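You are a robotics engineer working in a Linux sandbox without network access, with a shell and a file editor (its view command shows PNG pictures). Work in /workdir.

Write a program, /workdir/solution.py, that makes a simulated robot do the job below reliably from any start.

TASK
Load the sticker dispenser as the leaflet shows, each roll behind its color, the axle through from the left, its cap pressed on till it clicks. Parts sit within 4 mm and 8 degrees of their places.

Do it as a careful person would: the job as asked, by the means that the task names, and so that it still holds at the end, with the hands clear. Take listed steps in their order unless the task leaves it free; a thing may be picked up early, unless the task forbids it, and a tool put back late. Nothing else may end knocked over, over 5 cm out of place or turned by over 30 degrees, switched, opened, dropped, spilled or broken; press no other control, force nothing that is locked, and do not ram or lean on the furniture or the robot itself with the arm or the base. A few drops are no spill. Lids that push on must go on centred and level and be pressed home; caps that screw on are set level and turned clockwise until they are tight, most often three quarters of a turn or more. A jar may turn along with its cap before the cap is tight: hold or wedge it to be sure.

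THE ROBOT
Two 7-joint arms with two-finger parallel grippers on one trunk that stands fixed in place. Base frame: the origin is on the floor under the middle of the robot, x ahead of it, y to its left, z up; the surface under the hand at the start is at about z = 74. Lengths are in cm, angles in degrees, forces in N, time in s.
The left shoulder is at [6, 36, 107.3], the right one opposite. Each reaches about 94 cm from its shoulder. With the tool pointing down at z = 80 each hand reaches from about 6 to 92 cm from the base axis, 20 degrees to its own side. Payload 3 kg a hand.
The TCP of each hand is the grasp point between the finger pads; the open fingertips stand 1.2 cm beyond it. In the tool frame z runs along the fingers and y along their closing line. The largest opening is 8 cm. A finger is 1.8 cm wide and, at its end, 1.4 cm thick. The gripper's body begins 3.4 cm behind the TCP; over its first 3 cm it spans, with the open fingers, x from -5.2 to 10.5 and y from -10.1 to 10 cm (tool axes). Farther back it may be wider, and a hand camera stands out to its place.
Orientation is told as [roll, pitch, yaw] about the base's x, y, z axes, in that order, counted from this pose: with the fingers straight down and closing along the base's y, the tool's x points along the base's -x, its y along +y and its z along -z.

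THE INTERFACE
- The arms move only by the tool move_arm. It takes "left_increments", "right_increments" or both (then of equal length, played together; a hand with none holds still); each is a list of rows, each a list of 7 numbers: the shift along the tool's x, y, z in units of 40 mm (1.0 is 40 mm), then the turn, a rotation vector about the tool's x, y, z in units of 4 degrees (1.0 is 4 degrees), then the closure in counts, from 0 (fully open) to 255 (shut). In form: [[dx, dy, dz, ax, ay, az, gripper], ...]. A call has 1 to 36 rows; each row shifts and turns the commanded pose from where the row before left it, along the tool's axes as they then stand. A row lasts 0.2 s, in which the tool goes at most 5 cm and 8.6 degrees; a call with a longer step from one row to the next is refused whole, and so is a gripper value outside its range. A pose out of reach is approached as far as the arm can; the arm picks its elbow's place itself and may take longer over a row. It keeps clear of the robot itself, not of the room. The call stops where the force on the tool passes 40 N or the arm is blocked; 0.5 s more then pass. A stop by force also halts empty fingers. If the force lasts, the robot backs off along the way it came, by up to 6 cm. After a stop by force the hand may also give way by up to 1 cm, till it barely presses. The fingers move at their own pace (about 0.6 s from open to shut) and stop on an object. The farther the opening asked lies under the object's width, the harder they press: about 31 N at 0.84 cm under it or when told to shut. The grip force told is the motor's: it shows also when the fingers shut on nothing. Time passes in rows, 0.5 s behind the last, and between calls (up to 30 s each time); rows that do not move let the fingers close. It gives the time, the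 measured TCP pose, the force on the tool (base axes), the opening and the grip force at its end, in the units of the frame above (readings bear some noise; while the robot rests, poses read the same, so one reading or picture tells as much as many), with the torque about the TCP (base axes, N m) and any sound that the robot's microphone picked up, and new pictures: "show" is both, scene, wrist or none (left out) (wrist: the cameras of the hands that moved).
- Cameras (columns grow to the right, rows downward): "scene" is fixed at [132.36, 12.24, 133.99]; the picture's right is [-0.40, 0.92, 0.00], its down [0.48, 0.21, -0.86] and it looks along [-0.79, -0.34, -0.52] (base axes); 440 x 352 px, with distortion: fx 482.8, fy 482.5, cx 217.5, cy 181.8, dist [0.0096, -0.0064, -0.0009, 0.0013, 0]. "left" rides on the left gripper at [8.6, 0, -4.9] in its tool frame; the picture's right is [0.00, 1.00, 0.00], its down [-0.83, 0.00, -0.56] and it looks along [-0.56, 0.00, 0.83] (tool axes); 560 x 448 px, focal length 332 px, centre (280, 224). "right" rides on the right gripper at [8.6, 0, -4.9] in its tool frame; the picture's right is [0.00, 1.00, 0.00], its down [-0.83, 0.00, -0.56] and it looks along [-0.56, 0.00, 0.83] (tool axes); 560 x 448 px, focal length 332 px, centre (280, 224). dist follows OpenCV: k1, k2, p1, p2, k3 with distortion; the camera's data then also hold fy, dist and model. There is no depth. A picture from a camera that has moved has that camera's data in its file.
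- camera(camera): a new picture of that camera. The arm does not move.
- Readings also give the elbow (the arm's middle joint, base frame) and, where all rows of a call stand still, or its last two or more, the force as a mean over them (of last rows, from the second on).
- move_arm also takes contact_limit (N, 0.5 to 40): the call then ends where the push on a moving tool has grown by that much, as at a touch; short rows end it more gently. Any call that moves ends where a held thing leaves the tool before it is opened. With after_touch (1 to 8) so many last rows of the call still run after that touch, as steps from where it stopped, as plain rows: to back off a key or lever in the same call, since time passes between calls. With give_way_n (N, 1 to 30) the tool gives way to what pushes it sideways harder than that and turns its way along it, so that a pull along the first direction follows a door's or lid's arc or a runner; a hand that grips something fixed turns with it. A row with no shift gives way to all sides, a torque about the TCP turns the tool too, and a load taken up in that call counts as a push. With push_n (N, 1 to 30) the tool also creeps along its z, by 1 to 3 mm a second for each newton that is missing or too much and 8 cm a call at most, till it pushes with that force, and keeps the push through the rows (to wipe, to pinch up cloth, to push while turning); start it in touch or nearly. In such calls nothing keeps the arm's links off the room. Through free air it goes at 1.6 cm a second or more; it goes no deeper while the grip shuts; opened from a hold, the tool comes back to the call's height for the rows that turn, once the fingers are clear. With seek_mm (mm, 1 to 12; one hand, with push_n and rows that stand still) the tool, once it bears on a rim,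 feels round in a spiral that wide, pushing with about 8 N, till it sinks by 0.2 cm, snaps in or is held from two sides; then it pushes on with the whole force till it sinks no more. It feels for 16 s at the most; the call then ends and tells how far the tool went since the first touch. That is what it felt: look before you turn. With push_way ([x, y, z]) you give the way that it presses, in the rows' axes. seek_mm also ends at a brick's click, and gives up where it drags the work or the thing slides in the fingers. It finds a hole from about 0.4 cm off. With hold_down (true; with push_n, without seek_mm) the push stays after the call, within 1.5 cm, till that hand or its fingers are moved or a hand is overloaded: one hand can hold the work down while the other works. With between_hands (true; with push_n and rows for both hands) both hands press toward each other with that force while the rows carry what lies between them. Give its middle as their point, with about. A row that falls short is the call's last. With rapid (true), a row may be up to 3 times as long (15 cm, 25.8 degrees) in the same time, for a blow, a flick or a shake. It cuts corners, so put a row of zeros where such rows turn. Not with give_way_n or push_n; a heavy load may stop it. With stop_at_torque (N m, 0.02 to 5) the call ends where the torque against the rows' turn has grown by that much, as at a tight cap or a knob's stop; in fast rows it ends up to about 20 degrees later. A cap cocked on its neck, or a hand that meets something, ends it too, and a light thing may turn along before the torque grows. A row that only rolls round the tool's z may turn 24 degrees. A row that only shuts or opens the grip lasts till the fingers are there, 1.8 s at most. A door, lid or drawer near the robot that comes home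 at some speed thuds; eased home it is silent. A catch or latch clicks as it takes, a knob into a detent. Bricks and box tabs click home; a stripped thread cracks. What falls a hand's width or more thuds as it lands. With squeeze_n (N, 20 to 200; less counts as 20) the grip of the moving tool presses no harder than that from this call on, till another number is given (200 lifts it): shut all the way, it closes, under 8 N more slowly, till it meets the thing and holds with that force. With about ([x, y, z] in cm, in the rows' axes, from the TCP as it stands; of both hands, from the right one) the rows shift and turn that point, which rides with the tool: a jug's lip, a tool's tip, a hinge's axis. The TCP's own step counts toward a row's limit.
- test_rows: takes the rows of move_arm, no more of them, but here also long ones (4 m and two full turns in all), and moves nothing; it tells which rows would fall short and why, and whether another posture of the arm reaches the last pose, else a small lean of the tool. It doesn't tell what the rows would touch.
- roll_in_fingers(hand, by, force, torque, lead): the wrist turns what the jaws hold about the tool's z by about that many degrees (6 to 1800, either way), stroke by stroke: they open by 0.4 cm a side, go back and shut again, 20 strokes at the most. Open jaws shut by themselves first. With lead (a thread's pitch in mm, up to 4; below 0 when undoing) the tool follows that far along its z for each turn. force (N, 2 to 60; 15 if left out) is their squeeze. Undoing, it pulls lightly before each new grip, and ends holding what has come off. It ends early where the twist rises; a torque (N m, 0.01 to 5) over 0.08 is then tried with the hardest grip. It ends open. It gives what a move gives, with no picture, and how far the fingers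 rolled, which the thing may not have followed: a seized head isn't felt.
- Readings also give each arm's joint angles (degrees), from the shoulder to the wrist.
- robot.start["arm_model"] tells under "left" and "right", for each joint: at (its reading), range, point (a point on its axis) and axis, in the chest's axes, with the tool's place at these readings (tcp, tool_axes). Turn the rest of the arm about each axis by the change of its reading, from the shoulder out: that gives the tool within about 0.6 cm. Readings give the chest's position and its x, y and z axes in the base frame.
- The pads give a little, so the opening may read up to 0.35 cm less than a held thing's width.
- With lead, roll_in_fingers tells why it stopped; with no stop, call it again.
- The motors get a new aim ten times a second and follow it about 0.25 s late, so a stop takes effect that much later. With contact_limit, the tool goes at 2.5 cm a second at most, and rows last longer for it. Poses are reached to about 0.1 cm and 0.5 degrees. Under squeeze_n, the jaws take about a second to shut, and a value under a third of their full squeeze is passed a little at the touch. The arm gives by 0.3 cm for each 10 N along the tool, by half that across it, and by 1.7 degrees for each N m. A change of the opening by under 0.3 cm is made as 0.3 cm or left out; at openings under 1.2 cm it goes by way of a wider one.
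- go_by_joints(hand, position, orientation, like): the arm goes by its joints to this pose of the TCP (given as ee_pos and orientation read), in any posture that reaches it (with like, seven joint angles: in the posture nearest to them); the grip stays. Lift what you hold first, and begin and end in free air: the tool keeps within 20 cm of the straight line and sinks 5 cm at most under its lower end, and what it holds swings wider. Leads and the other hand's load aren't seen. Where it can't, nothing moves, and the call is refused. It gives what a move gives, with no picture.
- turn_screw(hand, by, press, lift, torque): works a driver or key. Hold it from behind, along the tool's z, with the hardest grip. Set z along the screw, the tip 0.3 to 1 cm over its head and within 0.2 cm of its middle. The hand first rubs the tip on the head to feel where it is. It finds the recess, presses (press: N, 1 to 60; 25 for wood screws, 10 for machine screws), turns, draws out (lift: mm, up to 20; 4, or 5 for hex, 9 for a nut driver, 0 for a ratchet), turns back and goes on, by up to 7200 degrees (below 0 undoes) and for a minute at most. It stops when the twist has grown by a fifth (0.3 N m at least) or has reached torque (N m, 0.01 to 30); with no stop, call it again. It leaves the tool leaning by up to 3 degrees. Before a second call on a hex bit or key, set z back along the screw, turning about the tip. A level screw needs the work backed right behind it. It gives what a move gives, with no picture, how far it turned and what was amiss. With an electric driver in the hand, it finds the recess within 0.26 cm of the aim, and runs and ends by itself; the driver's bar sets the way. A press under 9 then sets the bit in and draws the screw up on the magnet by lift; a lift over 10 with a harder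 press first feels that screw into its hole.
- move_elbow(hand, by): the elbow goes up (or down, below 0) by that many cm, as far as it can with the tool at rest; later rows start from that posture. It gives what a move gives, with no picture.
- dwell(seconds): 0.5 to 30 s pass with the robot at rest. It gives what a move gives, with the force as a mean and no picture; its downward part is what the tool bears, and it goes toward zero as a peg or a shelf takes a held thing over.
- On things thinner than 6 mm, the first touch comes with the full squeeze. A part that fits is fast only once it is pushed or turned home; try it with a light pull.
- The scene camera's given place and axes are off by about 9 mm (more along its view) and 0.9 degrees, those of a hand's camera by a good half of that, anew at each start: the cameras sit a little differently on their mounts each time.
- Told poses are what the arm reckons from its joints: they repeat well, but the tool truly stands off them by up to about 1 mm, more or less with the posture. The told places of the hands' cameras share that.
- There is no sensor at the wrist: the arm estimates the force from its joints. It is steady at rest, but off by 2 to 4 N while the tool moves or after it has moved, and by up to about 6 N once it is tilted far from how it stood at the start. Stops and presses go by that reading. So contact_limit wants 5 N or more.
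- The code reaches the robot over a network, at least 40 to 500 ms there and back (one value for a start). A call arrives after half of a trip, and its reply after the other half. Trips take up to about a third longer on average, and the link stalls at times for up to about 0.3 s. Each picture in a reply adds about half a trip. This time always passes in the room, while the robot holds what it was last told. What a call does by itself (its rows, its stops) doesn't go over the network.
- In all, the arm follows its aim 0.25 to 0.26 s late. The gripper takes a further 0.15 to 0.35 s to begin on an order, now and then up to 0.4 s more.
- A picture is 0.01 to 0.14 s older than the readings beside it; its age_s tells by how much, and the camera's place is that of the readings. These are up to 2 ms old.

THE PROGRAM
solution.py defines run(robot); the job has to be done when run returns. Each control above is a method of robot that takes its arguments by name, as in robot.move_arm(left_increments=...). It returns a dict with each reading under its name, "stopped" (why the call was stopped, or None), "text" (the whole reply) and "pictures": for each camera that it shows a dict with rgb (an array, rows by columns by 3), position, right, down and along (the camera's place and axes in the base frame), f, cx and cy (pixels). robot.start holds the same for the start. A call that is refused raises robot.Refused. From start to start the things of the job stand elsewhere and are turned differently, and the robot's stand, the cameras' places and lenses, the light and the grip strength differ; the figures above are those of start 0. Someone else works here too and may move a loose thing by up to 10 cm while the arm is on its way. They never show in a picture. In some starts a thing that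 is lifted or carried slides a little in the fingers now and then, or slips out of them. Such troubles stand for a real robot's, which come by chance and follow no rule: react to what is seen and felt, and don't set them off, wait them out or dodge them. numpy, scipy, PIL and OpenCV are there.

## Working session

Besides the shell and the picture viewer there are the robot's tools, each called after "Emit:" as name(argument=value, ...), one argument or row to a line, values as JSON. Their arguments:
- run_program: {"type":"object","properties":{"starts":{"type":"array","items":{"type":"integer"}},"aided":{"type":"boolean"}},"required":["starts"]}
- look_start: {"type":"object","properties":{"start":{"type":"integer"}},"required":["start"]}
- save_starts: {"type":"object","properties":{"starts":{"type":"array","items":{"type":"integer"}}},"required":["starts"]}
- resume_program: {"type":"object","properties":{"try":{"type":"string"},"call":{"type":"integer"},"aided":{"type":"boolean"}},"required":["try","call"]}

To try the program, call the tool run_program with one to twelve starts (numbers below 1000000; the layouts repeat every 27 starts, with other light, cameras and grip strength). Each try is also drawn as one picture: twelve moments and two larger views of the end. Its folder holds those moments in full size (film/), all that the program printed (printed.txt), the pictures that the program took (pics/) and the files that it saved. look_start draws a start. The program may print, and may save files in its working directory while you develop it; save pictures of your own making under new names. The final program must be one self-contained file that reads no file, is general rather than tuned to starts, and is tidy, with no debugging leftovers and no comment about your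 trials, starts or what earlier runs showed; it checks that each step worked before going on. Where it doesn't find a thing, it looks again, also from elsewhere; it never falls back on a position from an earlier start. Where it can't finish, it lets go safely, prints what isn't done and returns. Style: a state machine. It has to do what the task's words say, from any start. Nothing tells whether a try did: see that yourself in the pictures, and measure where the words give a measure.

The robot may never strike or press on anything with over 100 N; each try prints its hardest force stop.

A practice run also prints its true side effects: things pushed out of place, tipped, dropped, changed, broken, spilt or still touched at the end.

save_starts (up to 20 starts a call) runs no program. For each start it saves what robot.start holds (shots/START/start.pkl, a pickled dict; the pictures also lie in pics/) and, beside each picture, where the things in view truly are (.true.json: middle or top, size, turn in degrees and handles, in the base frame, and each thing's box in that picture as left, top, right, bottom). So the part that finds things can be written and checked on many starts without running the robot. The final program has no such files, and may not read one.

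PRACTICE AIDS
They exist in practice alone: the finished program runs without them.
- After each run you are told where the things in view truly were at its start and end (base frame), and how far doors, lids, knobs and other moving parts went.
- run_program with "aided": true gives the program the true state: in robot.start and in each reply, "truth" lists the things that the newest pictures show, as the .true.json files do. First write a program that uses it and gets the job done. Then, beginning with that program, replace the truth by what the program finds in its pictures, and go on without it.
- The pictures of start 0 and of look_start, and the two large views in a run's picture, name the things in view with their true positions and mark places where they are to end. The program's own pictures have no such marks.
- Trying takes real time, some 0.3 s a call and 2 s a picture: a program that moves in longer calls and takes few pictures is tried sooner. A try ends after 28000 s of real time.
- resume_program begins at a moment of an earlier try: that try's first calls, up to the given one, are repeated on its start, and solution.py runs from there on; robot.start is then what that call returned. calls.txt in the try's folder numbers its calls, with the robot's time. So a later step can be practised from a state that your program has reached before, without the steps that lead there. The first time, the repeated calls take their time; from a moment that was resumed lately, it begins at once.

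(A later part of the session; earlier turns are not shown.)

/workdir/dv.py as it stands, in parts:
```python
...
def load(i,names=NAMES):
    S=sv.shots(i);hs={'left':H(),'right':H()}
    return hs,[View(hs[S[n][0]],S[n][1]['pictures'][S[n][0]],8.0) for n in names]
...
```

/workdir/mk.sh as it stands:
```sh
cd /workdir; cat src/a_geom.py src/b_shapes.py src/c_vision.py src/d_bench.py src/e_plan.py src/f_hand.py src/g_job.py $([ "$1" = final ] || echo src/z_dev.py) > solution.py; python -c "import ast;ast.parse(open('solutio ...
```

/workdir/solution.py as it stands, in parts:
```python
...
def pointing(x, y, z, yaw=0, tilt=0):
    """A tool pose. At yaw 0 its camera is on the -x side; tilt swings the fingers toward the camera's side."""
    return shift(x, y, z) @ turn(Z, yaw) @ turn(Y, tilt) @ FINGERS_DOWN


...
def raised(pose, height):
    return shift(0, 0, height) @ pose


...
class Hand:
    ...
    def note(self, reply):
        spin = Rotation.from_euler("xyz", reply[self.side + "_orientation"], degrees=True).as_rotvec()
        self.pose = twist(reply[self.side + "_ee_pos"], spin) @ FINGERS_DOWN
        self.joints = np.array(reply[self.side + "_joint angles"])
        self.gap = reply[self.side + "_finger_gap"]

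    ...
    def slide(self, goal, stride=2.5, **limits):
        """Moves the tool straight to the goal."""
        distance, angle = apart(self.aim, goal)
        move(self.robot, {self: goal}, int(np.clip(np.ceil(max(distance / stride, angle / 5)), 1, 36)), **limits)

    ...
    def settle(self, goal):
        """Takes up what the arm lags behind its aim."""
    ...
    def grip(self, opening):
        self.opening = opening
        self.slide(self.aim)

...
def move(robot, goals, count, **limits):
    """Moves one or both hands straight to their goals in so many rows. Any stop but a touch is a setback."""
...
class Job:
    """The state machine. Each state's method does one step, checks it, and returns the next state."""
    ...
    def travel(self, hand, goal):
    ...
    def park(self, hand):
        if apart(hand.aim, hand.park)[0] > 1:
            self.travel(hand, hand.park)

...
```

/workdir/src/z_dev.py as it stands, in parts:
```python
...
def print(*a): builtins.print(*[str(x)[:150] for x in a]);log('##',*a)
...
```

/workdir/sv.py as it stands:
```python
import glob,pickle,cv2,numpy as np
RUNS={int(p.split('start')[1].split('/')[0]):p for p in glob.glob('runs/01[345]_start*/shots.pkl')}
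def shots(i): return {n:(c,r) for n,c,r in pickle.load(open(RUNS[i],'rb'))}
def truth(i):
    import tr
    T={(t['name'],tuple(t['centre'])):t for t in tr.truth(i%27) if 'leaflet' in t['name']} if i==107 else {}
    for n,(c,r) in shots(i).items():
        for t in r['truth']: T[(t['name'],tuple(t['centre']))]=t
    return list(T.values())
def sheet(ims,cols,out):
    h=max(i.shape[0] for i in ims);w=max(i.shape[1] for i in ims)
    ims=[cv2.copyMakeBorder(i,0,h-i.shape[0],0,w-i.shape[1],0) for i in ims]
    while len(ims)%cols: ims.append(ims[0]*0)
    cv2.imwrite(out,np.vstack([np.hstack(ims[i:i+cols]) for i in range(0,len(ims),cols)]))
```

```bash
cd /workdir && cat src/e_plan.py
```

```text
HOVER, LIFT = 9, 12
EASY = np.array([(-140, -75, -140, 48, -140, 18, -185), (140, 75, 140, 155, 140, 150, 95)])


@dataclasses.dataclass
class Choice:
    """A part's trip. hold is the tool's pose in the part's axes, origin the part's pose as it was taken."""

    part: Part
    placing: Placing
    site: np.ndarray
    hand: object
    grasp: Grasp
    hold: np.ndarray
    backing: int
    origin: np.ndarray = None
    tries: int = 0

    @property
    def pick(self):
        return (self.part.pose if self.origin is None else self.origin) @ self.hold


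def gripper_balls(opening):
    """Balls (x, y, z, radius) in the tool's axes that enclose the gripper with some room to spare."""
    def across(*offsets):
        return np.outer((-1, 1), opening / 2 + np.array(offsets)).ravel()
    return np.vstack([grid(span(0.85), across(0.05, 1.32), [1.1], [0.15]), grid([0], across(0.7), [0.2], [0.9]),
                      grid([0], across(1.5), [-2.3], [1.3]), grid(span(1.4), steps(9.6, 2.4), [-3.9], [1.1]),
                      grid([0], steps(8, 4), [-8.5], [3.2]), grid([0], [0], (-14, -20, -26), [5.8]),
                      [(-3.6, 0, -6.3, 2.9), (5, 0, -7, 2.8), (9.2, 0, -6.6, 3.4)]])


def arm_balls(hand, joints, opening):
    """The middles and radii of balls that enclose a gripper, its load and its forearm."""
    tool, points, axes = hand.kinematics.forward(joints)
    balls = gripper_balls(opening)
    if hand.load:
        balls = np.r_[balls, np.insert(carry(hand.load.pose, hand.load.shape.edges(X + Y)[0][::6]), 3, 0.8, 1)]
    forearm = np.linspace(points[..., 3, :], points[..., 5, :], 6, axis=-2)
    housing = forearm[..., 3:, :] - 8.5 * axes[..., 5:6, :]
    return (np.concatenate([carry(tool, balls[:, :3]), forearm, housing], -2),
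            np.r_[balls[:, 3], [8.5] * 6, 5.5, 5.5, 8])


def clearance(obstacles, middles, radii):
    return (obstacles.distance(middles) - radii).min(-1)


def tightness(room):
    """The cost of having so little room."""
    return np.where(room > 0, np.maximum(0, 1 - room / 1.5) ** 2, np.inf)


def strain(hand, joints):
    """The cost of a posture: it grows toward the joints' limits."""
    cost = ((np.maximum(0, np.maximum(EASY[0] - joints, joints - EASY[1])) / 10) ** 2).sum(-1)
    within = ((joints > hand.kinematics.low + 4) & (joints < hand.kinematics.high - 4)).all(-1)
    return np.where(within, cost, np.inf)


def raised(pose, height):
    return shift(0, 0, height) @ pose


def outlook(eye, target, yaw):
    """The tool pose that sets the camera at the eye, looking at the target."""
    x, y, z = turn(Z, -yaw)[:3, :3] @ np.subtract(target, eye)
    camera = shift(*eye) @ turn(Z, yaw) @ turn(X, np.degrees(np.arctan2(y, -z)))
    camera = camera @ turn(Y, -np.degrees(np.arctan2(x, np.hypot(y, z)))) @ FINGERS_DOWN @ turn(Z, 90)
    return camera @ inverse(MOUNT)


class Planner:
    """Chooses where the dispenser stands, which hand takes a part and how, and the ways through the air."""

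    def __init__(self, bench, hands):
        self.bench, self.hands = bench, hands

    def other(self, hand):
        return self.hands[hand is self.hands[0]]

    def parked(self, hand):
        return block(span(12), span(11), (-4, 50)).at(shift(*where(hand.park)))

    def rate(self, hand, poses, opening, obstacles):
        """The cost of a hand's passing through rows of poses (the last but two axes), and its balls there."""
        joints = hand.kinematics.solve(poses)
        costs = strain(hand, joints).max(-1)
        middles, radii = arm_balls(hand, np.nan_to_num(joints), opening)
        able = np.isfinite(costs)
        costs[able] += tightness(clearance(obstacles, middles[able], radii).min(-1))
        return costs, middles, radii

    def backings(self, hand, backing, sites, obstacles, middles, radii):
        """The cost and the number of the best way to back the work at each site, beside the other hand's balls."""
        costs, own, own_radii = self.rate(hand, sites[:, None, None] @ backing.ways, backing.opening, obstacles)
        big = radii > 2.5
        room = np.linalg.norm(own[:, :, -1, own_radii > 2.5, None] - middles[:, None, None, big], axis=-1)
        costs += tightness((room - own_radii[own_radii > 2.5, None] - radii[big]).min((-1, -2)))
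        return costs.min(1), costs.argmin(1)

    def puttings(self, hand, placing, grasp, sites, obstacles):
        """The cost of a placing at each site, and the number of the way by which the other hand backs it."""
        helper, poses = self.other(hand), sites[:, None] @ placing.way @ placing.seat @ grasp.pose
        costs, middles, radii = self.rate(hand, poses, placing.play, obstacles + self.parked(helper))
        backings, able = np.zeros(len(sites), int), np.isfinite(costs)
        if placing.backing:
            more, backings[able] = self.backings(helper, placing.backing, sites[able], obstacles, middles[able, -1], radii)
            costs[able] += more
        return costs + grasp.cost, backings

    def takings(self, hand, part, grasp, obstacles):
        """The poses from above that give a grasp of a part, each with its cost and the arm's balls."""
        picks = part.pose @ part.likeness @ grasp.pose
        picks = picks[(picks[:, 2, 2] < -0.7) & (abs(picks[:, 2, 1]) < 0.3)]
        costs, middles, radii = self.rate(hand, shift(0, 0, [0, LIFT]) @ picks[:, None], grasp.opening,
                                          obstacles + self.parked(self.other(hand)))
        return [(picks[k], costs[k] + 10 * abs(picks[k, 2, 1]), middles[k, 0], radii)
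                for k in np.flatnonzero(np.isfinite(costs))]

    def choose(self, part, placing, sites, extra=0):
        """The best way to take a part to one of the sites, which may have extra costs; None if there is none."""
        bench, options = self.bench, [(np.inf, None)]
        beside = bench.obstacles(part, *bench.dispenser) if placing is part.fitting else bench.obstacles(part)
        for hand, grasp in itertools.product(self.hands, placing.grasps):
            takings = self.takings(hand, part, grasp, bench.obstacles(part))
            if takings:
                costs, backings = self.puttings(hand, placing, grasp, sites, beside)
                k = np.argmin(costs + extra)
                options += [((costs + extra)[k] + cost + np.sum(np.divide(apart(hand.pose, pick), (100, 300))),
                             Choice(part, placing, sites[k], hand, grasp, inverse(part.pose) @ pick, backings[k]))
                            for pick, cost, _, _ in takings]
        return min(options, key=lambda option: option[0])[1]

    def ease(self, part, sites):
        """The least cost of fitting a part, in its turn, for the dispenser at each of the sites."""
        bench, never = self.bench, np.full(len(sites), np.inf)
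        built = bench.in_order[:bench.in_order.index(part)]
        dispenser = sum((other.shape.solids.at(other.fitting.seat) for other in built), Solids())
        obstacles = bench.obstacles(part, *built)

        def taking(hand, grasp):
            return np.min([never] + [cost + tightness(clearance(dispenser, carry(inverse(sites), middles), radii))
                                     for _, cost, middles, radii in self.takings(hand, part, grasp, obstacles)], 0)

        turns = itertools.product(self.hands, part.turning.grasps if part is bench.cap else ())
        turned, least = np.min([never] + [taking(hand, grasp) for hand, grasp in turns], 0), never
        for hand, grasp in itertools.product(self.hands, part.fitting.grasps):
            costs = np.minimum(turned, taking(hand, grasp))
            able = np.isfinite(costs)
            costs[able] += self.puttings(hand, part.fitting, grasp, sites[able], obstacles)[0]
            least = np.minimum(least, costs)
        return least

    def free_sites(self, part, halves, step, yaws):
        """Poses on the table with free ground of the given half sizes, and the costs of their tightness."""
        bench = self.bench
        spots = grid(np.arange(36, 80, step), steps(32, step), [bench.level])
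        taken = bench.solids(part) + bench.bounds + bench.drops
        spots = spots[taken.distance(spots) > min(halves)]
        sites = (shift(*spots.T)[:, None] @ turn(Z, np.arange(0, 360, yaws))).reshape(-1, 4, 4)
        room = taken.distance(carry(sites, grid(*(np.linspace(*span(half), 5) for half in halves), [0.5]))).min(-1)
        return sites[room > 1.2], tightness((room[room > 1.2] - 1.2) / 2)

    def site(self):
        """The place for the dispenser where all parts are easiest to put in; where it stands if that will do."""
        bench, frame = self.bench, self.bench.frame
        sites, costs = self.free_sites(frame, (7.5, 5.5), 2, 15)
        sites, costs = np.r_[[frame.pose], sites], np.r_[-3, costs]
        for part, kept in ((bench.axle, 400), (bench.cap, 150), (frame, 80), *((part, 40) for part in bench.parts[:5]),
                           (bench.bar, 1)):
            more = self.ease(part, sites)
            if part is frame:
                more[np.all(sites == frame.pose, (1, 2))] = 0
            best = np.argsort(costs + more)[:kept]
            sites, costs = sites[best], (costs + more)[best]
        self.cost = costs[0]
        return sites[0] if np.isfinite(costs[0]) else None

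    def turning(self, part):
        """The best way to turn a part over on free ground, from where it can then be taken and fitted."""
        bench = self.bench
        sites, costs = self.free_sites(part, (2.5, 3.5), 3, 30)
        costs += np.linalg.norm(where(sites) - where(part.pose), axis=1) / 30
        near = np.argsort(costs)[:600]
        sites, costs, then = sites[near], costs[near], np.full(len(near), np.inf)
        for hand, grasp in itertools.product(self.hands, part.fitting.grasps):
            putting, _ = self.puttings(hand, part.fitting, grasp, bench.frame.pose[None],
                                       bench.obstacles(part, *bench.dispenser))
            if np.isfinite(putting[0]):
                picks = shift(0, 0, [0, LIFT]) @ (sites @ part.turning.seat @ grasp.pose)[:, None]
                then = np.minimum(then, putting + self.rate(hand, picks, grasp.opening + 1.5, bench.obstacles(part))[0])
        return self.choose(part, part.turning, sites, costs + then)

    def vantages(self, point):
        """A few hands and poses that give pictures of the table round a point from different sides."""
        target, yaws = np.array([*point[:2], self.bench.level]), np.arange(0, 360, 30)
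        poses = np.array([outlook(target + turn(Z, yaw)[:3, :3] @ (-15, 0, 29), target, yaw) for yaw in yaws])
        costs = np.array([self.rate(hand, poses[:, None], 8, self.bench.obstacles() + self.parked(self.other(hand)))[0]
                          for hand in self.hands])
        chosen = []
        while len(chosen) < 4 and np.isfinite(costs.min()):
            side, k = np.unravel_index(costs.argmin(), costs.shape)
            chosen.append((side, k))
            costs[:, abs((yaws - yaws[k] + 180) % 360 - 180) < 50] = np.inf
        return [(self.hands[side], poses[k]) for side, k in sorted(chosen)]

    def routes(self, hand, goal):
        """Yields lists of (pose, joints) by which a hand can swing to the goal through free air, the shortest first."""
        obstacles = self.bench.obstacles()
        ends = (where(hand.pose) + where(goal)) / 2
        halfway = hand.kinematics.forward((hand.joints + np.nan_to_num(hand.kinematics.solve(goal))) / 2)[0]
        halfway = shift(*ends - where(halfway)) @ halfway
        lists = [[*first, *middle, *last, goal] for first in ([], [raised(hand.pose, 10)])
                 for middle in ([], [raised(halfway, 5)], [raised(halfway, 18)], [hand.park])
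                 for last in ([], [raised(goal, 10)])]
        for poses in sorted(lists, key=len):
            stops = hand.kinematics.solve(np.array(poses))
            if not np.isfinite(strain(hand, stops)).all():
                continue
            path = np.linspace(np.r_[[hand.joints], stops[:-1]], stops, 24)
            tips = where(hand.kinematics.forward(path)[0])
            astray = np.linalg.norm(tips - np.linspace(tips[0], tips[-1], 24), axis=-1).max()
            sunk = (np.minimum(tips[0, :, 2], tips[-1, :, 2]) - tips[..., 2]).max()
            room = clearance(obstacles, *arm_balls(hand, path, hand.gap))
            if astray < 18 and sunk < 4 and room.min() > min(1.5, room[0, 0] - 0.2, room[-1, -1] - 0.2):
                yield list(zip(poses, stops))
```

```bash
cd /workdir && cat src/f_hand.py src/g_job.py src/z_dev.py
```

```text
TOUCH = 12


class Setback(Exception):
    """A step that did not work out."""


class Hand:
    """One arm with its gripper and camera.

    pose is where the tool is read to be, aim where it was last sent, trail the way by which it came from free air.
    """

    def __init__(self, robot, side, park):
        self.robot, self.side, self.park = robot, side, park
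        self.kinematics = Kinematics(robot.start, side)
        self.mount = Body(None, MOUNT, [0.5] * 6, self)
        self.table_colour = self.load = None
        self.note(robot.start)
        self.aim, self.opening, self.trail = self.pose, 8, []

    def note(self, reply):
        spin = Rotation.from_euler("xyz", reply[self.side + "_orientation"], degrees=True).as_rotvec()
        self.pose = twist(reply[self.side + "_ee_pos"], spin) @ FINGERS_DOWN
        self.joints = np.array(reply[self.side + "_joint angles"])
        self.gap = reply[self.side + "_finger_gap"]

    def look(self):
        return View(self, self.robot.camera(camera=self.side)["pictures"][self.side], self.gap)

    def rows(self, goal, count):
        poses = np.r_[[self.aim], between(self.aim, goal, count)]
        closure = round(255 * (1 - self.opening / 8))
        return [[*(where(step) / 4).tolist(), *(np.degrees(rotvec(step)) / 4).tolist(), closure]
                for step in inverse(poses[:-1]) @ poses[1:]]

    def slide(self, goal, stride=2.5, **limits):
        """Moves the tool straight to the goal."""
        distance, angle = apart(self.aim, goal)
        move(self.robot, {self: goal}, int(np.clip(np.ceil(max(distance / stride, angle / 5)), 1, 36)), **limits)

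    def feel(self, goal):
        """Moves the tool slowly toward the goal till it touches something. Returns how far it is short."""
        self.slide(goal, 0.5, contact_limit=TOUCH)
        return apart(self.pose, goal)[0]

    def advance(self, goal, leeway=0.4):
        """Feels its way to the goal, in among the things."""
        self.trail.append(self.aim)
        if self.feel(goal) > leeway:
            raise Setback(f"the {self.side} hand met something on its way")

    def withdraw(self):
        while self.trail:
            self.slide(self.trail[-1], 1.5)
            self.trail.pop()

    def settle(self, goal):
        """Takes up what the arm lags behind its aim."""
        for _ in range(3):
            distance, angle = apart(self.pose, goal)
            if distance + angle / 8 < 0.08:
                break
            self.aim = self.pose
            self.slide(goal)

    def grip(self, opening):
        self.opening = opening
        self.slide(self.aim)

    def swing(self, goal, joints):
        """Goes to the goal by the joints."""
        angles = Rotation.from_matrix((goal @ FINGERS_DOWN)[:3, :3]).as_euler("xyz", degrees=True)
        reply = self.robot.go_by_joints(hand=self.side, position=where(goal).tolist(), orientation=angles.tolist(),
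                                        like=joints.tolist())
        self.note(self.robot.dwell(seconds=0.5))
        self.aim = self.pose if reply["stopped"] else goal
        if reply["stopped"]:
            raise Setback(reply["stopped"])


def move(robot, goals, count, **limits):
    """Moves one or both hands straight to their goals in so many rows. Any stop but a touch is a setback."""
    rows = {hand.side + "_increments": hand.rows(goal, count) for hand, goal in goals.items()}
    reply = robot.move_arm(**rows, **limits)
    for hand, goal in goals.items():
        hand.note(reply)
        hand.aim = hand.pose if reply["stopped"] else goal
    if reply["stopped"] and "as was asked" not in reply["stopped"]:
        raise Setback(reply["stopped"])
    return reply


# For each hand: where its camera stands, the point of the table that it looks at, and its yaw.
OUTLOOKS = {"right": [((44, -20, 117), (47, -19), 0), ((60, -17, 116), (76, -17), 0), ((58, -22, 114), (60, 2), 80)],
            "left": [((44, 6, 117), (48, 2), -10), ((58, 12, 116), (75, 6), -20), ((52, 4, 115), (58, -26), -75)]}
NUDGES = [(0, 0)] + [(reach * np.cos(angle), reach * np.sin(angle)) for reach, first in ((0.14, 0), (0.28, 0.5))
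                     for angle in (np.array([0, 2, 1, 3]) + first) * np.pi / 2]
PATIENCE = 8

State = enum.Enum("State", "SURVEY PLAN APPROACH GRASP CARRY BACK_UP INSERT PRESS RELEASE VERIFY "
                           "RECOVER PUT_BACK SEARCH STAND_CLEAR END")


class Job:
    """The state machine. Each state's method does one step, checks it, and returns the next state."""

    def __init__(self, robot):
        self.robot, self.bench = robot, Bench()
        self.hands = [Hand(robot, "right", pointing(42, -28, 130)), Hand(robot, "left", pointing(42, 30, 130))]
        self.planner = Planner(self.bench, self.hands)
        self.views, self.lost = [], {}
        self.choice = self.site = None
        self.surveyed, self.setbacks = False, 0

    def run(self):
        state = State.SURVEY
        while state is not State.END:
            try:
                state = getattr(self, state.name.lower())()
            except (Setback, self.robot.Refused) as setback:
                print(f"Setback in {state.name}: {setback}")
                self.setbacks += 1
                state = (State.RECOVER if self.setbacks < PATIENCE else
                         State.STAND_CLEAR if self.setbacks < PATIENCE + 4 else State.END)
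        missing = [part.name for part in self.bench.parts if not part.seated]
        print("Not in place: " + ", ".join(missing) if missing else "The dispenser is loaded.")

    # Moving about and looking.

    def travel(self, hand, goal):
        if max(np.divide(apart(hand.aim, goal), (3, 15))) < 1:
            return hand.slide(goal)
        for route in self.planner.routes(hand, goal):
            try:
                hand.swing(*route[0])
            except self.robot.Refused:
                continue
            for stop in route[1:]:
                hand.swing(*stop)
            return
        raise Setback(f"no free way for the {hand.side} arm")

    def park(self, hand):
        if apart(hand.aim, hand.park)[0] > 1:
            self.travel(hand, hand.park)

    def look_from(self, hand, pose):
        self.park(self.planner.other(hand))
        self.travel(hand, pose)
        if hand.opening < 8:
            hand.grip(8)
        return hand.look()

    def look_round(self):
        """Pictures of the whole bench, each time from a little elsewhere."""
        aside = turn(Z, 100 * self.setbacks)[:3, 0] * 5 * (self.setbacks > 0)
        return [self.look_from(hand, outlook(eye + aside, (*target, self.bench.level) + 2 * aside, yaw))
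                for hand in self.hands for eye, target, yaw in OUTLOOKS[hand.side]]

    def lose(self, thing, pose):
        self.lost[thing], thing.pose = where(pose), None

    def sight(self, thing, view, slack=ON_TABLE):
        if not self.bench.track(thing, view, slack):
            self.lose(thing, thing.pose)
            raise Setback(f"the {thing.name} is not where it should be")

    def holding(self):
        return abs(self.choice.hand.gap - self.choice.grasp.width) < 0.5

    def check_grip(self):
        if not self.holding():
            raise Setback(f"the {self.choice.part.name} is not in the fingers")

    def let_go(self, opening):
        part, hand = self.choice.part, self.choice.hand
        hand.grip(opening)
        hand.load, part.hand, part.pose = None, None, hand.pose @ part.pose

    def tool_poses(self):
        """The way of the tool for the part as it lies in the fingers."""
        choice = self.choice
        return choice.site @ choice.placing.way @ choice.placing.seat @ inverse(choice.part.pose)

    def lead_in(self, start, end, leeway):
        """Leads the part from start to end, feeling about where it catches. Tells whether it got there."""
        hand = self.choice.hand
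        along, length = unit(where(end) - where(start)), apart(start, end)[0]
        across = np.array([np.cross(along, end[:3, 1]), end[:3, 1]])
        hand.trail.append(start)
        for nudge in NUDGES:
            aside = shift(*np.array(nudge) @ across)
            hand.settle(aside @ start)
            missing = hand.feel(aside @ end)
            self.check_grip()
            if missing < leeway:
                return True
            start = shift(*-min(missing + 0.8, length) * along) @ end
            hand.slide(aside @ start, 0.5)
        return False

    # The states.

    def survey(self):
        bench = self.bench
        for hand in self.hands:
            hand.slide(raised(hand.aim, max(1, 108 - where(hand.aim)[2])))
        self.views += self.look_round()
        for hand in self.hands:
            calibrate_on_fingers(hand, [view for view in self.views if view.hand is hand])
        bench.clear()
        for thing in bench.things:
            if thing is bench.axle:
                bench.lay_out(self.views)
            if not bench.search(thing, self.views, thing.rests[:1], UPRIGHT):
                raise Setback(f"the {thing.name} is not to be seen")
            if thing is bench.frame:
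                calibrate(bench, self.views, (10, 8, 6, 4, 3, 2, 2))
            if thing is bench.axle:
                bench.add_cradle()
        calibrate(bench, self.views, (3, 2, 2, 1.5))
        self.surveyed, self.setbacks = True, 0
        return State.PLAN

    def plan(self):
        bench, planner = self.bench, self.planner
        part = next((part for part in bench.parts if not part.seated), None)
        if part is None:
            return State.STAND_CLEAR
        if part is bench.parts[0] and not self.frame_in_place():
            self.site = planner.site()
            if self.site is None:
                raise Setback("there is no place to load the dispenser")
            if not self.frame_in_place():
                part = bench.frame
        site = self.site if part is bench.frame else bench.frame.pose
        self.choice = planner.choose(part, part.fitting, site[None]) or (part.turning and planner.turning(part))
        if not self.choice:
            self.lose(part, part.pose)
            raise Setback(f"there is no way to take the {part.name}")
        return State.APPROACH

    def frame_in_place(self):
        return self.site is not None and max(np.divide(apart(self.site, self.bench.frame.pose), (1.5, 6))) < 1

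    def approach(self):
        choice = self.choice
        self.sight(choice.part, self.look_from(choice.hand, raised(choice.pick, HOVER)))
        return State.GRASP

    def grasp(self):
        part, hand, grasp, pick = self.choice.part, self.choice.hand, self.choice.grasp, self.choice.pick
        hand.opening = grasp.opening
        hand.slide(raised(pick, HOVER - 2))
        hand.trail = [raised(pick, LIFT)]
        hand.advance(pick)
        hand.settle(pick)
        hand.grip(0)
        self.choice.origin, hand.load, part.hand, part.pose = part.pose, part, hand, inverse(grasp.pose)
        self.check_grip()
        self.probe("closed")
        hand.withdraw()
        self.check_grip()
        return State.CARRY

    def carry(self):
        choice, bench = self.choice, self.bench
        self.travel(choice.hand, self.tool_poses()[0])
        self.check_grip()
        view = choice.hand.look()
        if choice.part is not bench.frame:
            bench.track(choice.part, view, IN_FINGERS)
        if self.assembling():
            self.sight(bench.frame, view)
            choice.site = bench.frame.pose
        return State.BACK_UP if choice.placing.backing else State.INSERT

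    def assembling(self):
        return self.choice.placing is self.choice.part.fitting and self.choice.part is not self.bench.frame

    def back_up(self):
        hand, backing = self.choice.hand, self.choice.placing.backing
        helper = self.planner.other(hand)
        above, behind, against = self.choice.site @ backing.ways[self.choice.backing]
        hand.slide(self.tool_poses()[-3])
        helper.grip(backing.opening)
        self.travel(helper, above)
        helper.advance(behind)
        helper.advance(against, 0.5)
        return State.INSERT

    def insert(self):
        part, hand = self.choice.part, self.choice.hand
        *_, start, end = self.tool_poses()
        pressed = self.choice.placing is self.bench.cap.fitting
        if pressed:
            end = shift(*0.2 * self.choice.site[:3, 0]) @ end
        hand.advance(start)
        if not self.lead_in(start, end, 0.9 if part is self.bench.frame else 0.3):
            raise Setback(f"the {part.name} does not go in")
        if part is self.bench.bar: self.probe("in")
        return State.PRESS if pressed else State.RELEASE

    def press(self):
        hand, onward = self.choice.hand, self.choice.site[:3, 0]
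        helper = self.planner.other(hand)

        def close_in(by, helper_by):
            goals = {hand: shift(*-by * onward) @ hand.aim, helper: shift(*helper_by * onward) @ helper.aim}
            return move(self.robot, goals, 1).get("heard")

        clicked = any(close_in(0.12, 0.12) for _ in range(10))
        close_in(-0.2, -0.5)
        if not clicked:
            raise Setback("the cap does not click")
        return State.RELEASE

    def release(self):
        hand = self.choice.hand
        helper = self.planner.other(hand)
        self.let_go(self.choice.placing.play)
        self.choice.part.pose = self.choice.site @ self.choice.placing.seat
        self.choice.part.seated = self.assembling()
        hand.trail = [raised(hand.aim, HOVER)]
        helper.withdraw()
        self.park(helper)
        hand.withdraw()
        return State.VERIFY

    def verify(self):
        choice, part, bench = self.choice, self.choice.part, self.bench
        view = self.look_from(choice.hand, choice.hand.aim)
        if not self.assembling():
            self.sight(part, view)
            return State.PLAN
        self.sight(bench.frame, view)
        part.seated, part.pose = False, bench.frame.pose @ part.fitting.seat
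        bench.track(part, view, UPRIGHT)
        part.seated, self.setbacks = True, 0
        return State.PLAN

    def recover(self):
        """Gets the hands out into free air, and decides how to go on."""
        if not self.choice:
            return State.SEARCH if self.surveyed else State.SURVEY
        part, hand = self.choice.part, self.choice.hand
        helper = self.planner.other(hand)
        if hand.load and not self.holding():
            if hand.gap > 0.4 and apart(hand.pose, self.choice.pick)[0] > 1:
                hand.feel(raised(hand.aim, self.bench.level + 2 - where(hand.aim)[2]))
            self.let_go(self.choice.grasp.opening if hand.gap > 0.4 else 0)
            self.lose(part, part.pose)
            hand.trail = [raised(hand.aim, max(1, self.bench.level + 16 - where(hand.aim)[2]))]
        elif not hand.load and not part.seated and part.pose is not None:
            self.lose(part, part.pose)
        helper.withdraw()
        self.park(helper)
        hand.withdraw()
        if not hand.load:
            return State.SEARCH
        self.choice.tries += 1
        return State.PUT_BACK if self.lost or self.choice.tries > 1 else State.CARRY

    def put_back(self):
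        choice, hand = self.choice, self.choice.hand
        end = choice.origin @ inverse(choice.part.pose)
        self.travel(hand, raised(end, LIFT))
        if not self.lead_in(raised(end, LIFT), end, 0.9):
            hand.feel(end)
        self.let_go(choice.grasp.opening)
        self.lose(choice.part, choice.part.pose)
        hand.withdraw()
        return State.SEARCH

    def search(self):
        """Looks for the lost things: from near by where each was last, then over the whole bench."""
        for thing in sorted(self.lost, key=self.bench.things.index):
            last = self.lost[thing]
            views = [self.look_from(hand, pose) for hand, pose in self.planner.vantages(last)]
            if not (self.bench.locate(thing, views, last, 14) or self.bench.locate(thing, views + self.look_round(), last, 60)):
                raise Setback(f"the {thing.name} is not to be found")
            del self.lost[thing]
        return State.PLAN

    def stand_clear(self):
        for hand in self.hands:
            hand.withdraw()
        if any(hand.load for hand in self.hands):
            self.put_back()
        for hand in self.hands:
            self.park(hand)
        return State.END


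def run(robot):
    Job(robot).run()


import pickle,time,traceback,builtins
np.set_printoptions(suppress=True,precision=2,linewidth=220)
LOG=open('log.txt','w');REC=[];LAST={}
def log(*a): builtins.print(*a,file=LOG,flush=True)
def print(*a): builtins.print(*[str(x)[:150] for x in a]);log('##',*a)
class Spy:
    def __init__(s,r): s.r=r;s.start=r.start;s.Refused=r.Refused;s.n=0
    def __getattr__(s,k):
        def call(**a):
            try: r=getattr(s.r,k)(**a)
            except s.Refused as e: log('  REFUSED',k,str(e)[:200]);raise
            s.n+=1
            if k=='camera': LAST.update(truth=r.get('truth',[]),pic=r['pictures'][a['camera']],n=s.n)
            elif k!='dwell':
                for h in ('left','right'):
                    if h+'_increments' in a or a.get('hand')==h:
                        log(f'  {s.n}',k[:2],h[0],r['time_s'],r[h+'_ee_pos'],'F',r[h+'_wrist_force'],'g',r[h+'_finger_gap'],[round(v) for v in r[h+'_joint angles']] if k[0]=='g' else '',(r['stopped'] or '').replace('the force on the tool changed by as much as was asked','TOUCH').replace('; the commanded pose is now the measured one','').replace("; the commanded pose now lies on the row's line",'').replace('stopped in ','')[:90],r.get('heard') or '')
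            return r
        return call
_look=Hand.look
def look(h):
    v=_look(h);v.raw=dict(pic={k:x for k,x in LAST['pic'].items() if k!='rgb'},truth=LAST['truth'],gap=v.gap,side=h.side,n=LAST['n']);cv2.imwrite('p%d.png'%LAST['n'],LAST['pic']['rgb'][...,::-1]);return v
Hand.look=look
def _wrap(cls,name):
    f=getattr(cls,name)
    def g(self,*a,**k):
        t=time.process_time()
        try: return f(self,*a,**k)
        finally:
            c=self.choice
            if name=='plan' and c and c.origin is None and c.part.pose is not None: log('PLANNED',c.part.name,c.hand.side,'turn' if c.placing is c.part.turning else '',[g is c.grasp for g in c.placing.grasps].index(True),where(c.pick),'->',where(c.site),round(float(heading(c.site))),'%.0fs'%(time.process_time()-t))
    setattr(cls,name,lambda self,*a,**k:(log(name.upper()),LAST.update(state=name,job=self),g(self,*a,**k))[2])
for st in State:
    if st is not State.END: _wrap(Job,st.name.lower())
WORD={'frame':'frame','left plate':'plate','right plate':'plate','axle':'dispenser axle','cap':'cap','guide bar':'bar','leaflet':'leaflet',**{c+' roll':c for c in BAYS}}
def _err(thing,view,truth=None):
    T=[t for t in truth or view.raw['truth'] if WORD[thing.name] in t['name']]
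    if thing.pose is None: return 'none '+str([(t['centre'],t['yaw'],t['tilt']) for t in T])
    P=thing.placed(view)@shift(0,0,3*(thing.name=='frame'))
    if not T: return 'at %s %.1f tilt %.1f'%(where(P),heading(P),np.degrees(np.arcsin(P[2,0])))
    t=min(T,key=lambda t:np.linalg.norm(t['centre']-where(P)))
    return 'err %s yaw %.1f tilt %.1f/%s'%(P[:3,:3].T@(where(P)-t['centre']),(heading(P)-t['yaw']+45)%90-45,np.degrees(np.arcsin(np.clip(P[2,0],-1,1))),t.get('tilt'))
def _state(b): return dict(level=b.level,solids=[vars(s) for s in (b.holders,b.bounds,b.drops)],things=[(t.pose,t.hand and t.hand.side,getattr(t,'seated',0)) for t in b.things],hands={h.side:(h.mount.pose,h.table_colour) for h in LAST['job'].hands},state=LAST['state'])
_track=Bench.track
def track(b,thing,view,slack=ON_TABLE):
    st=_state(b);p0=thing.pose;e0=_err(thing,view) if thing.hand else '';m=_track(b,thing,view,slack)
    d=inverse(p0)@thing.pose
    log('TRACK',len(REC),LAST['state'][:4],thing.name,'held' if thing.hand else '','%.2f'%thing.mark,'moved',where(d),np.degrees(rotvec(d)).round(1),_err(thing,view),'PRIOR '+e0 if e0 else '')
    REC.append(dict(st,name=thing.name,views=[view.raw],result=thing.pose,mark=thing.mark,slack=slack))
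    if thing.hand and KEEP: thing.pose=p0
    return m
KEEP=True
Bench.track=track
def probe(job,tag):
    c=job.choice;p0=c.part.pose;LAST['state']=tag
    if c.part is job.bench.frame and tag!='before': return
    job.bench.track(c.part,c.hand.look(),IN_FINGERS if c.part.hand else ON_TABLE);c.part.pose=p0
Job.probe=probe
_locate=Bench.locate
def locate(b,thing,views,middle,reach):
    st=_state(b);t=time.process_time();m=_locate(b,thing,views,middle,reach);T=[t for v in views for t in v.raw['truth']]
    log('LOCATE',len(REC),thing.name,len(views),'%.2f'%thing.mark,_err(thing,views[-1],T)[:150],None if thing.pose is None else where(thing.pose),'%.0fs'%(time.process_time()-t))
    REC.append(dict(st,name=thing.name,views=[v.raw for v in views],result=thing.pose,mark=thing.mark,middle=middle,reach=reach))
    return m
Bench.locate=locate
_run=run
def run(robot):
    try: _run(Spy(robot))
    except Exception: builtins.print(traceback.format_exc()[-900:]);log('## CRASH')
    pickle.dump(REC,open('rec.pkl','wb'))
```

```bash
cd /workdir && tail -30 solution.py; cat ed.py lg.sh rc.py; ls runs | tail -12
```

```text
            views = [self.look_from(hand, pose) for hand, pose in self.planner.vantages(last)]
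            if not (self.bench.locate(thing, views, last, 14) or self.bench.locate(thing, views + self.look_round(), last, 60)):
                raise Setback(f"the {thing.name} is not to be found")
            del self.lost[thing]
        return State.PLAN

    def stand_clear(self):
        for hand in self.hands:
            hand.withdraw()
        if any(hand.load for hand in self.hands):
            self.put_back()
        for hand in self.hands:
            self.park(hand)
        return State.END


def run(robot):
    Job(robot).run()
def run(robot):
    j=Job(robot);h=j.hands[0]
    for k in j.hands: k.slide(raised(k.aim,10))
    j.park(j.hands[1])
    for tilt in (0,-20,-32,-44,-52,20):
        for op in (8,3) if tilt==0 else (8,):
            j.travel(h,pointing(47,-5,82,0 if tilt<=0 else 180,tilt) if 0 else pointing(66,-3,82,0,tilt));h.grip(op)
            h.slide(raised(h.aim,-6.2));h.settle(h.aim);o=[]
            for k in range(12):
                r=move(robot,{h:raised(h.aim,-.1)},1);r=robot.dwell(seconds=.5);h.note(r);o.append((round(r['right_ee_pos'][2]-74,2),r['right_wrist_force'][2]))
                if o[-1][1]>8: break
            print(tilt,op,o[-4:]);h.slide(raised(h.aim,7))
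def sub(f,a,b,n=1):
    f='src/'+f+'.py';s=open(f).read();assert s.count(a)>=1,(f,a);open(f,'w').write(s.replace(a,b) if n==0 else s.replace(a,b,n))
def cut(f,a,z,b):
    f='src/'+f+'.py';s=open(f).read();i=s.index(a);j=s.index(z,i+1) if z else len(s);open(f,'w').write(s[:i]+b+s[j:])
for d in runs/$1*/; do echo "== $d"; grep -E "${3:-TRACK|##|row |PLANNED|REFUSED|snap|LOCATE}" $d/log.txt | sed 's/(.* hand)//; s/  */ /g' | cut -c1-${2:-150}; done
from dv import *
import glob,sys,os
def recs(run):
    out=[]
    for f in sorted(glob.glob(f'runs/{run}*/rec.pkl')):
        R=pickle.load(open(f,'rb'))
        for k,r in enumerate(R): r['dir']=os.path.dirname(f);r['id']=r['dir'][5:].replace('_start','_')+':%d'%k
        out+=R
    return out
def restore(r):
    B=Bench();B.level=r['level'];B.holders,B.bounds,B.drops=(Solids(**d) for d in r['solids']);hs={}
    for s,(m,c) in r['hands'].items(): h=hs[s]=H();h.mount.pose=m;h.table_colour=c;h.side=s
    for t,(p,side,seated) in zip(B.things,r['things']):
        t.pose=t.home=p;t.seated=seated
        if side: t.hand=hs[side];hs[side].load=t
    V=[View(hs[v['side']],dict(v['pic'],rgb=cv2.imread(r['dir']+'/p%d.png'%v['n'])[...,::-1]),v['gap']) for v in r['views']]
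    for v,w in zip(V,r['views']): v.truth=w['truth']
    return B,next(t for t in B.things if t.name==r['name']),V
WORD={'frame':'frame','left plate':'plate','right plate':'plate','axle':'dispenser axle','cap':'cap','guide bar':'bar','leaflet':'leaflet',**{c+' roll':c for c in BAYS}}
def err(t,V):
    T=[x for v in V for x in v.truth if WORD[t.name] in x['name']]
    if t.pose is None or not T: return np.full(3,np.nan),np.nan,np.nan,np.nan
    P=t.placed(V[0])@shift(0,0,3*(t.name=='frame'));x=min(T,key=lambda x:np.linalg.norm(x['centre']-where(P)))
    return P[:3,:3].T@(where(P)-x['centre']),(heading(P)-x['yaw']+45)%90-45,np.degrees(np.arcsin(np.clip(P[2,0],-1,1))),x['tilt']
def show(r,sc=1,crop=False,pose=None,k=0,pad=14):
    B,t,V=restore(r);t.pose=r['result'] if pose is None else pose;v=V[k]
    if t.pose is None: return (255*v.rgb[::-1,::-1,::-1]**.7).astype(np.uint8)
    im=draw(v,[(t.shape,t.placed(v),B.solids(t))],sc=sc,crop=crop,pad=pad);cv2.putText(im,'%s %.2f'%(r['id'],r['mark']),(4,14),0,.45,(255,255,0),1);return im
if __name__=='__main__':
    ims=[]
    for a in sys.argv[1:]:
        run,ks=a.split(':');R=recs(run.replace('_','_start'))
        for k in ks.split(','): r=R[int(k)];ims+=[show(r,k=j) for j in range(min(3,len(r['views'])))]
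    sheet(ims,3,'v/a.png')
019_start104
019_start107
019_start113
019_start125
020_start104
020_start107
020_start113
020_start125
020_start130
020_start131
020_start132
020_start133
```

```bash
cd /workdir && cat dv.py t11.py | head -90; ls shots | tr '\n' ' '; python - <<'E'
import json,glob
for s in (100,101,102,103):
    T={}
    for f in glob.glob(f'shots/{s}/pics/*.true.json')+glob.glob(f'shots/{s%27}/pics/*.true.json'):
        j=json.load(open(f))
        for t in (j if isinstance(j,list) else j.get('things',[])): T[t['name']]=t.get('centre')
    print(s,{k[:14]:v for k,v in T.items()})
E
```

```text
import sv,pickle,cv2,time
from sv import sheet
for f in ('a_geom','b_shapes','c_vision','d_bench','e_plan'): exec(open(f'src/{f}.py').read())
np.set_printoptions(suppress=True,precision=2,linewidth=200)
class H:
    def __init__(s): s.mount=Body(None,MOUNT,[.5]*3+[.5]*3,s); s.table_colour=None;s.load=None
NAMES=['right0','right1','right2','left0','left1','left2']
def load(i,names=NAMES):
    S=sv.shots(i);hs={'left':H(),'right':H()}
    return hs,[View(hs[S[n][0]],S[n][1]['pictures'][S[n][0]],8.0) for n in names]
def tposes(i):
    T=sv.truth(i);g=lambda w:[t for t in T if w in t['name']];o={}
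    P=lambda t,yaw:shift(*t['centre'])@turn(Z,yaw)
    t=g('frame')[0];o['frame']=shift(0,0,-3)@P(t,t['yaw'])
    for k,t in enumerate(sorted(g('plate'),key=lambda t:t['centre'][0]+t['centre'][1])): o[f'plate{k}']=P(t,t['yaw'])
    u=g('plate')[0]['yaw']
    for c in ('green','yellow','red'): o[c]=P(g(c)[0],u)
    o['axle']=P(g('dispenser axle')[0],u)
    o['cap']=P(g('cap')[0],0)@ALONG_Z
    t=g('bar')[0];o['bar']=P(t,t['yaw'])
    t=(g('leaflet')+[dict(centre=[104.,3.,0],yaw=-92,foot_top_z=[74.])])[0];o['leaflet']=shift(*t['centre'][:2],t['foot_top_z'][0])@turn(Z,t['yaw'])@shift(0,-9.65,0)
    return o
def draw(v,items,sc=2,crop=True,screens=None,pad=14):
    im=(255*v.rgb[...,::-1]**.7).astype(np.uint8);pts=[]
    for shape,pose,scr in items:
        _,px,nr,seen=v.edges(shape,pose,scr)
        if seen.sum()<1: continue
        off,w=v.nearest_edges(px[seen],nr[seen],2);pts+=list(zip(px[seen],off,w))
    if not pts: return np.zeros((10,10,3),np.uint8)
    a=np.array([p[0] for p in pts]);lo=np.maximum(a.min(0)-pad,0).astype(int) if crop else np.zeros(2,int);hi=(a.max(0)+pad).astype(int) if crop else v.size
    im=cv2.resize(im[lo[1]:hi[1],lo[0]:hi[0]],None,fx=sc,fy=sc,interpolation=cv2.INTER_CUBIC)
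    for q,of,w in pts: cv2.circle(im,tuple(np.round(((q-lo+.5)*sc-.5)*16).astype(int).tolist()),18,(0,255,0) if w>0 and abs(of)<.7 else (0,0,255),-1,cv2.LINE_AA,4)
    return im[::-1,::-1].copy()
def dims(build,p0,obs,reaches,fixed=(),sig=.05):
    """obs: (view,pose,screens)"""
    p=dict(p0);keys=[k for k in p if k not in fixed]
    for reach in reaches:
        sh=build(p);ds=[build({**p,k:p[k]+1e-5}) for k in keys];J=[];R=[];W=[]
        for v,pose,scr in obs:
            pts,px,nr,seen=v.edges(sh,pose,scr)
            if seen.sum()<4: continue
            off,w=v.nearest_edges(px[seen],nr[seen],reach);eye=where(inverse(pose)@v.camera)
            J.append(np.stack([((v.project(carry(pose,d.edges(eye)[0]))[0]-px)*nr).sum(1)[seen]/1e-5 if len(d.edges(eye)[0])==len(px) else 0*off for d in ds],1));R.append(off);W.append(w)
        J,R,W=map(np.concatenate,(J,R,W));e=R
        for _ in range(5):
            w=W/(1+(e/(.3*reach))**2);x=np.linalg.solve(J.T*w@J+np.eye(len(keys))/sig**2,J.T@(w*R));e=R-J@x
        for k,d in zip(keys,x): p[k]+=d
    print('res %.2f'%np.median(abs(e[W>0])),{k:round(float(v),3) for k,v in p.items()})
    return p
SH={'frame':frame_shape(),'plate0':plate_shape(),'plate1':plate_shape(),'axle':axle_shape(),'cap':cap_shape(),'bar':bar_shape(),**{c:roll_shape(c) for c in BAYS}}
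def everything(name='cal1.pkl'):
    cal=pickle.load(open(name,'rb'));D={}
    for i in cal:
        hs,V=load(i)
        for h in hs: hs[h].mount.pose=cal[i][0][h]
        D[i]=(hs,V,cal[i][1])
    return D
def others(P,n,v): return sum((SH[m].solids.at(P[m]) for m in SH if m!=n),v.fingers)
from dv import *
import sys
KEY=['frame','leaflet','green','yellow','red','plate0','plate1','axle','cap','bar']
def setup(i):
    m,P,tc,(lvl,ho,bo,dr,row)=pickle.load(open(f'v/cal_{i}.pkl','rb'));B=Bench();B.level=lvl;B.row=row
    B.holders,B.bounds,B.drops=(Solids(**d) for d in (ho,bo,dr))
    for k,t in zip(KEY,B.things): t.pose=P[k]
    st=sv.shots(i)['sleft'][1];hs=[]
    for side,y in (('left',30),('right',-28)):
        h=H();h.side=side;h.kinematics=Kinematics(st,side);h.park=h.pose=pointing(42,y,130);h.joints=h.kinematics.solve(h.pose);h.gap=8;hs.append(h)
    return B,Planner(B,hs)
if __name__=='__main__':
  for i in map(int,sys.argv[1:]):
    B,PL=setup(i);t0=time.time();s=PL.site();t1=time.time()-t0
    if s is None: print(i,'none');continue
    out=[]
    f0=B.frame.pose;t0=time.time()
    for p in B.in_order:
        if p is B.frame and (s==p.pose).all(): out.append('stay');continue
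        cost=PL.ease(p,s[None])[0]
        if p is B.cap:
            c=PL.turning(p)
            if c is None: out.append('NOTURN');continue
            out.append('T'+c.hand.side[0]+str(where(c.site)[:2].astype(int)));p.pose=c.site@p.rests[1]
        c=PL.choose(p,p.fitting,s[None])
        if c is None: out.append('NONE');continue
        out.append('%s%d:%.1f'%(c.hand.side[0],[g is c.grasp for g in p.fitting.grasps].index(True),cost))
        if p is B.frame: p.pose=s
        else: p.seated=True
    print(i,'%.0f+%.0fs'%(t1,time.time()-t0),'%.1f'%PL.cost,where(f0)[:2].astype(int),round(heading(f0)),'->',where(s)[:2].astype(int),round(heading(s)),*out,flush=True)
0 1 10 11 12 13 14 15 16 17 18 19 2 20 21 22 23 24 25 26 27 28 29 3 4 5 6 7 8 9 100 {'dispenser fram': [67.0, -19.6, 77.0], 'green sticker ': [27.7, -15.2, 77.7], 'yellow sticker': [39.6, -15.6, 77.7], 'red sticker ro': [33.6, -15.4, 77.7], 'spacer plate': [68.6, -8.6, 78.3], 'dispenser axle': [55.9, -7.5, 76.3], 'guide bar': [57.2, 5.5, 74.7], 'axle cap': [50.6, -21.4, 75.0], 'leaflet': [60.1, -37.6, 87.3]}
101 {'dispenser fram': [55.5, -28.2, 77.0], 'green sticker ': [29.2, -24.0, 77.7], 'yellow sticker': [41.2, -24.1, 77.7], 'red sticker ro': [35.2, -24.0, 77.7], 'spacer plate': [70.0, -16.2, 78.3], 'dispenser axle': [57.2, -15.5, 76.3], 'guide bar': [62.7, -4.4, 74.7], 'axle cap': [53.4, -8.9, 75.0], 'leaflet': [56.9, -50.1, 87.3]}
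102 {'dispenser fram': [58.3, -20.4, 77.0], 'green sticker ': [32.9, -14.5, 77.7], 'yellow sticker': [44.8, -15.0, 77.7], 'red sticker ro': [38.9, -14.7, 77.7], 'spacer plate': [73.9, -8.3, 78.3], 'dispenser axle': [61.2, -7.1, 76.3], 'guide bar': [41.8, 2.4, 74.7], 'axle cap': [49.0, -1.1, 75.0], 'leaflet': [62.0, -41.6, 87.3]}
103 {'dispenser fram': [60.9, -24.8, 77.0], 'green sticker ': [35.3, -22.7, 77.7], 'yellow sticker': [47.2, -21.6, 77.7], 'red sticker ro': [41.3, -22.2, 77.7], 'spacer plate': [75.2, -11.1, 78.3], 'dispenser axle': [62.4, -11.6, 76.3], 'guide bar': [62.8, -2.3, 74.7], 'axle cap': [46.5, -5.6, 75.0], 'leaflet': [58.4, -45.4, 87.3]}
```

```bash
cd /workdir && sh mk.sh final && cat >> solution.py <<'E'
def run(robot):
    j=Job(robot);h=j.hands[0]
    for k in j.hands: k.slide(raised(k.aim,10))
    j.park(j.hands[1])
    for tilt in (0,10,20,32,44,-20):
        for op in (8,3) if tilt==0 else (8,):
            j.travel(h,pointing(39,2,82,0,tilt));h.grip(op)
            h.slide(raised(h.aim,-6.2));h.settle(h.aim);o=[]
            for k in range(12):
                r=move(robot,{h:raised(h.aim,-.1)},1);r=robot.dwell(seconds=.5);h.note(r);o.append((round(r['right_ee_pos'][2]-74,2),r['right_wrist_force'][2]))
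                if o[-1][1]>8: break
            print(tilt,op,o[-5:]);h.slide(raised(h.aim,7))
E
```

```text
(no output)
```

Emit:
run_program(
  starts=[100],
  aided=true,
)

```text
start 100: the program ran to its end; ended at 162 s after 146 calls; force stops 0; side effects: none; picture: runs/021_start100/film.png
truly, at the start (base frame, cm): dispenser frame middle [67.0, -19.6, 77.0], turned -7.0 degrees; green sticker roll middle [27.7, -15.2, 77.7], turned -37.0 degrees; yellow sticker roll middle [39.6, -15.6, 77.7], turned -37.0 degrees; red sticker roll middle [33.6, -15.4, 77.7], turned -36.0 degrees; spacer plate middle [73.1, -8.7, 78.3], turned 178.0 degrees; spacer plate middle [68.6, -8.6, 78.3], turned 178.0 degrees; dispenser axle middle [55.9, -7.5, 76.3], turned -92.0 degrees; guide bar middle [57.2, 5.5, 74.7], turned 16.0 degrees; axle cap middle [50.6, -21.4, 75.0], turned 166.0 degrees; leaflet middle [60.1, -37.6, 87.3], turned 175.0 degrees
truly, at the end (base frame, cm): dispenser frame middle [67.0, -19.6, 77.0], turned -7.0 degrees; green sticker roll middle [27.7, -15.2, 77.7], turned -37.0 degrees; yellow sticker roll middle [39.6, -15.6, 77.7], turned -37.0 degrees; red sticker roll middle [33.6, -15.4, 77.7], turned -36.0 degrees; spacer plate middle [73.1, -8.7, 78.3], turned 178.0 degrees; spacer plate middle [68.6, -8.6, 78.3], turned 178.0 degrees; dispenser axle middle [55.9, -7.5, 76.3], turned -92.0 degrees; guide bar middle [57.2, 5.5, 74.7], turned 16.0 degrees; axle cap middle [50.6, -21.4, 75.0], turned 166.0 degrees; leaflet middle [60.1, -37.6, 87.3], turned 175.0 degrees
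0 8 [(1.28, 0.4), (1.23, 2.2), (1.22, 3.4), (1.22, 5.2), (1.22, 9.0)]
0 3 [(1.26, 1.5), (1.21, 3.5), (1.21, 4.7), (1.2, 7.0), (1.2, 9.7)]
10 8 [(1.47, 0.4), (1.36, 1.3), (1.35, 3.9), (1.35, 7.0), (1.35, 9.6)]
20 8 [(1.57, -0.5), (1.49, 0.1), (1.46, 2.0), (1.46, 5.6), (1.46, 8.6)]
32 8 [(1.58, 1.2), (1.5, 1.3), (1.5, 3.7), (1.5, 6.7), (1.5, 9.6)]
44 8 [(1.62, -0.2), (1.51, -1.7), (1.48, 0.9), (1.48, 4.9), (1.48, 8.1)]
-20 8 [(1.47, 1.3), (1.42, 2.1), (1.42, 3.2), (1.42, 5.9), (1.42, 8.4)]
```

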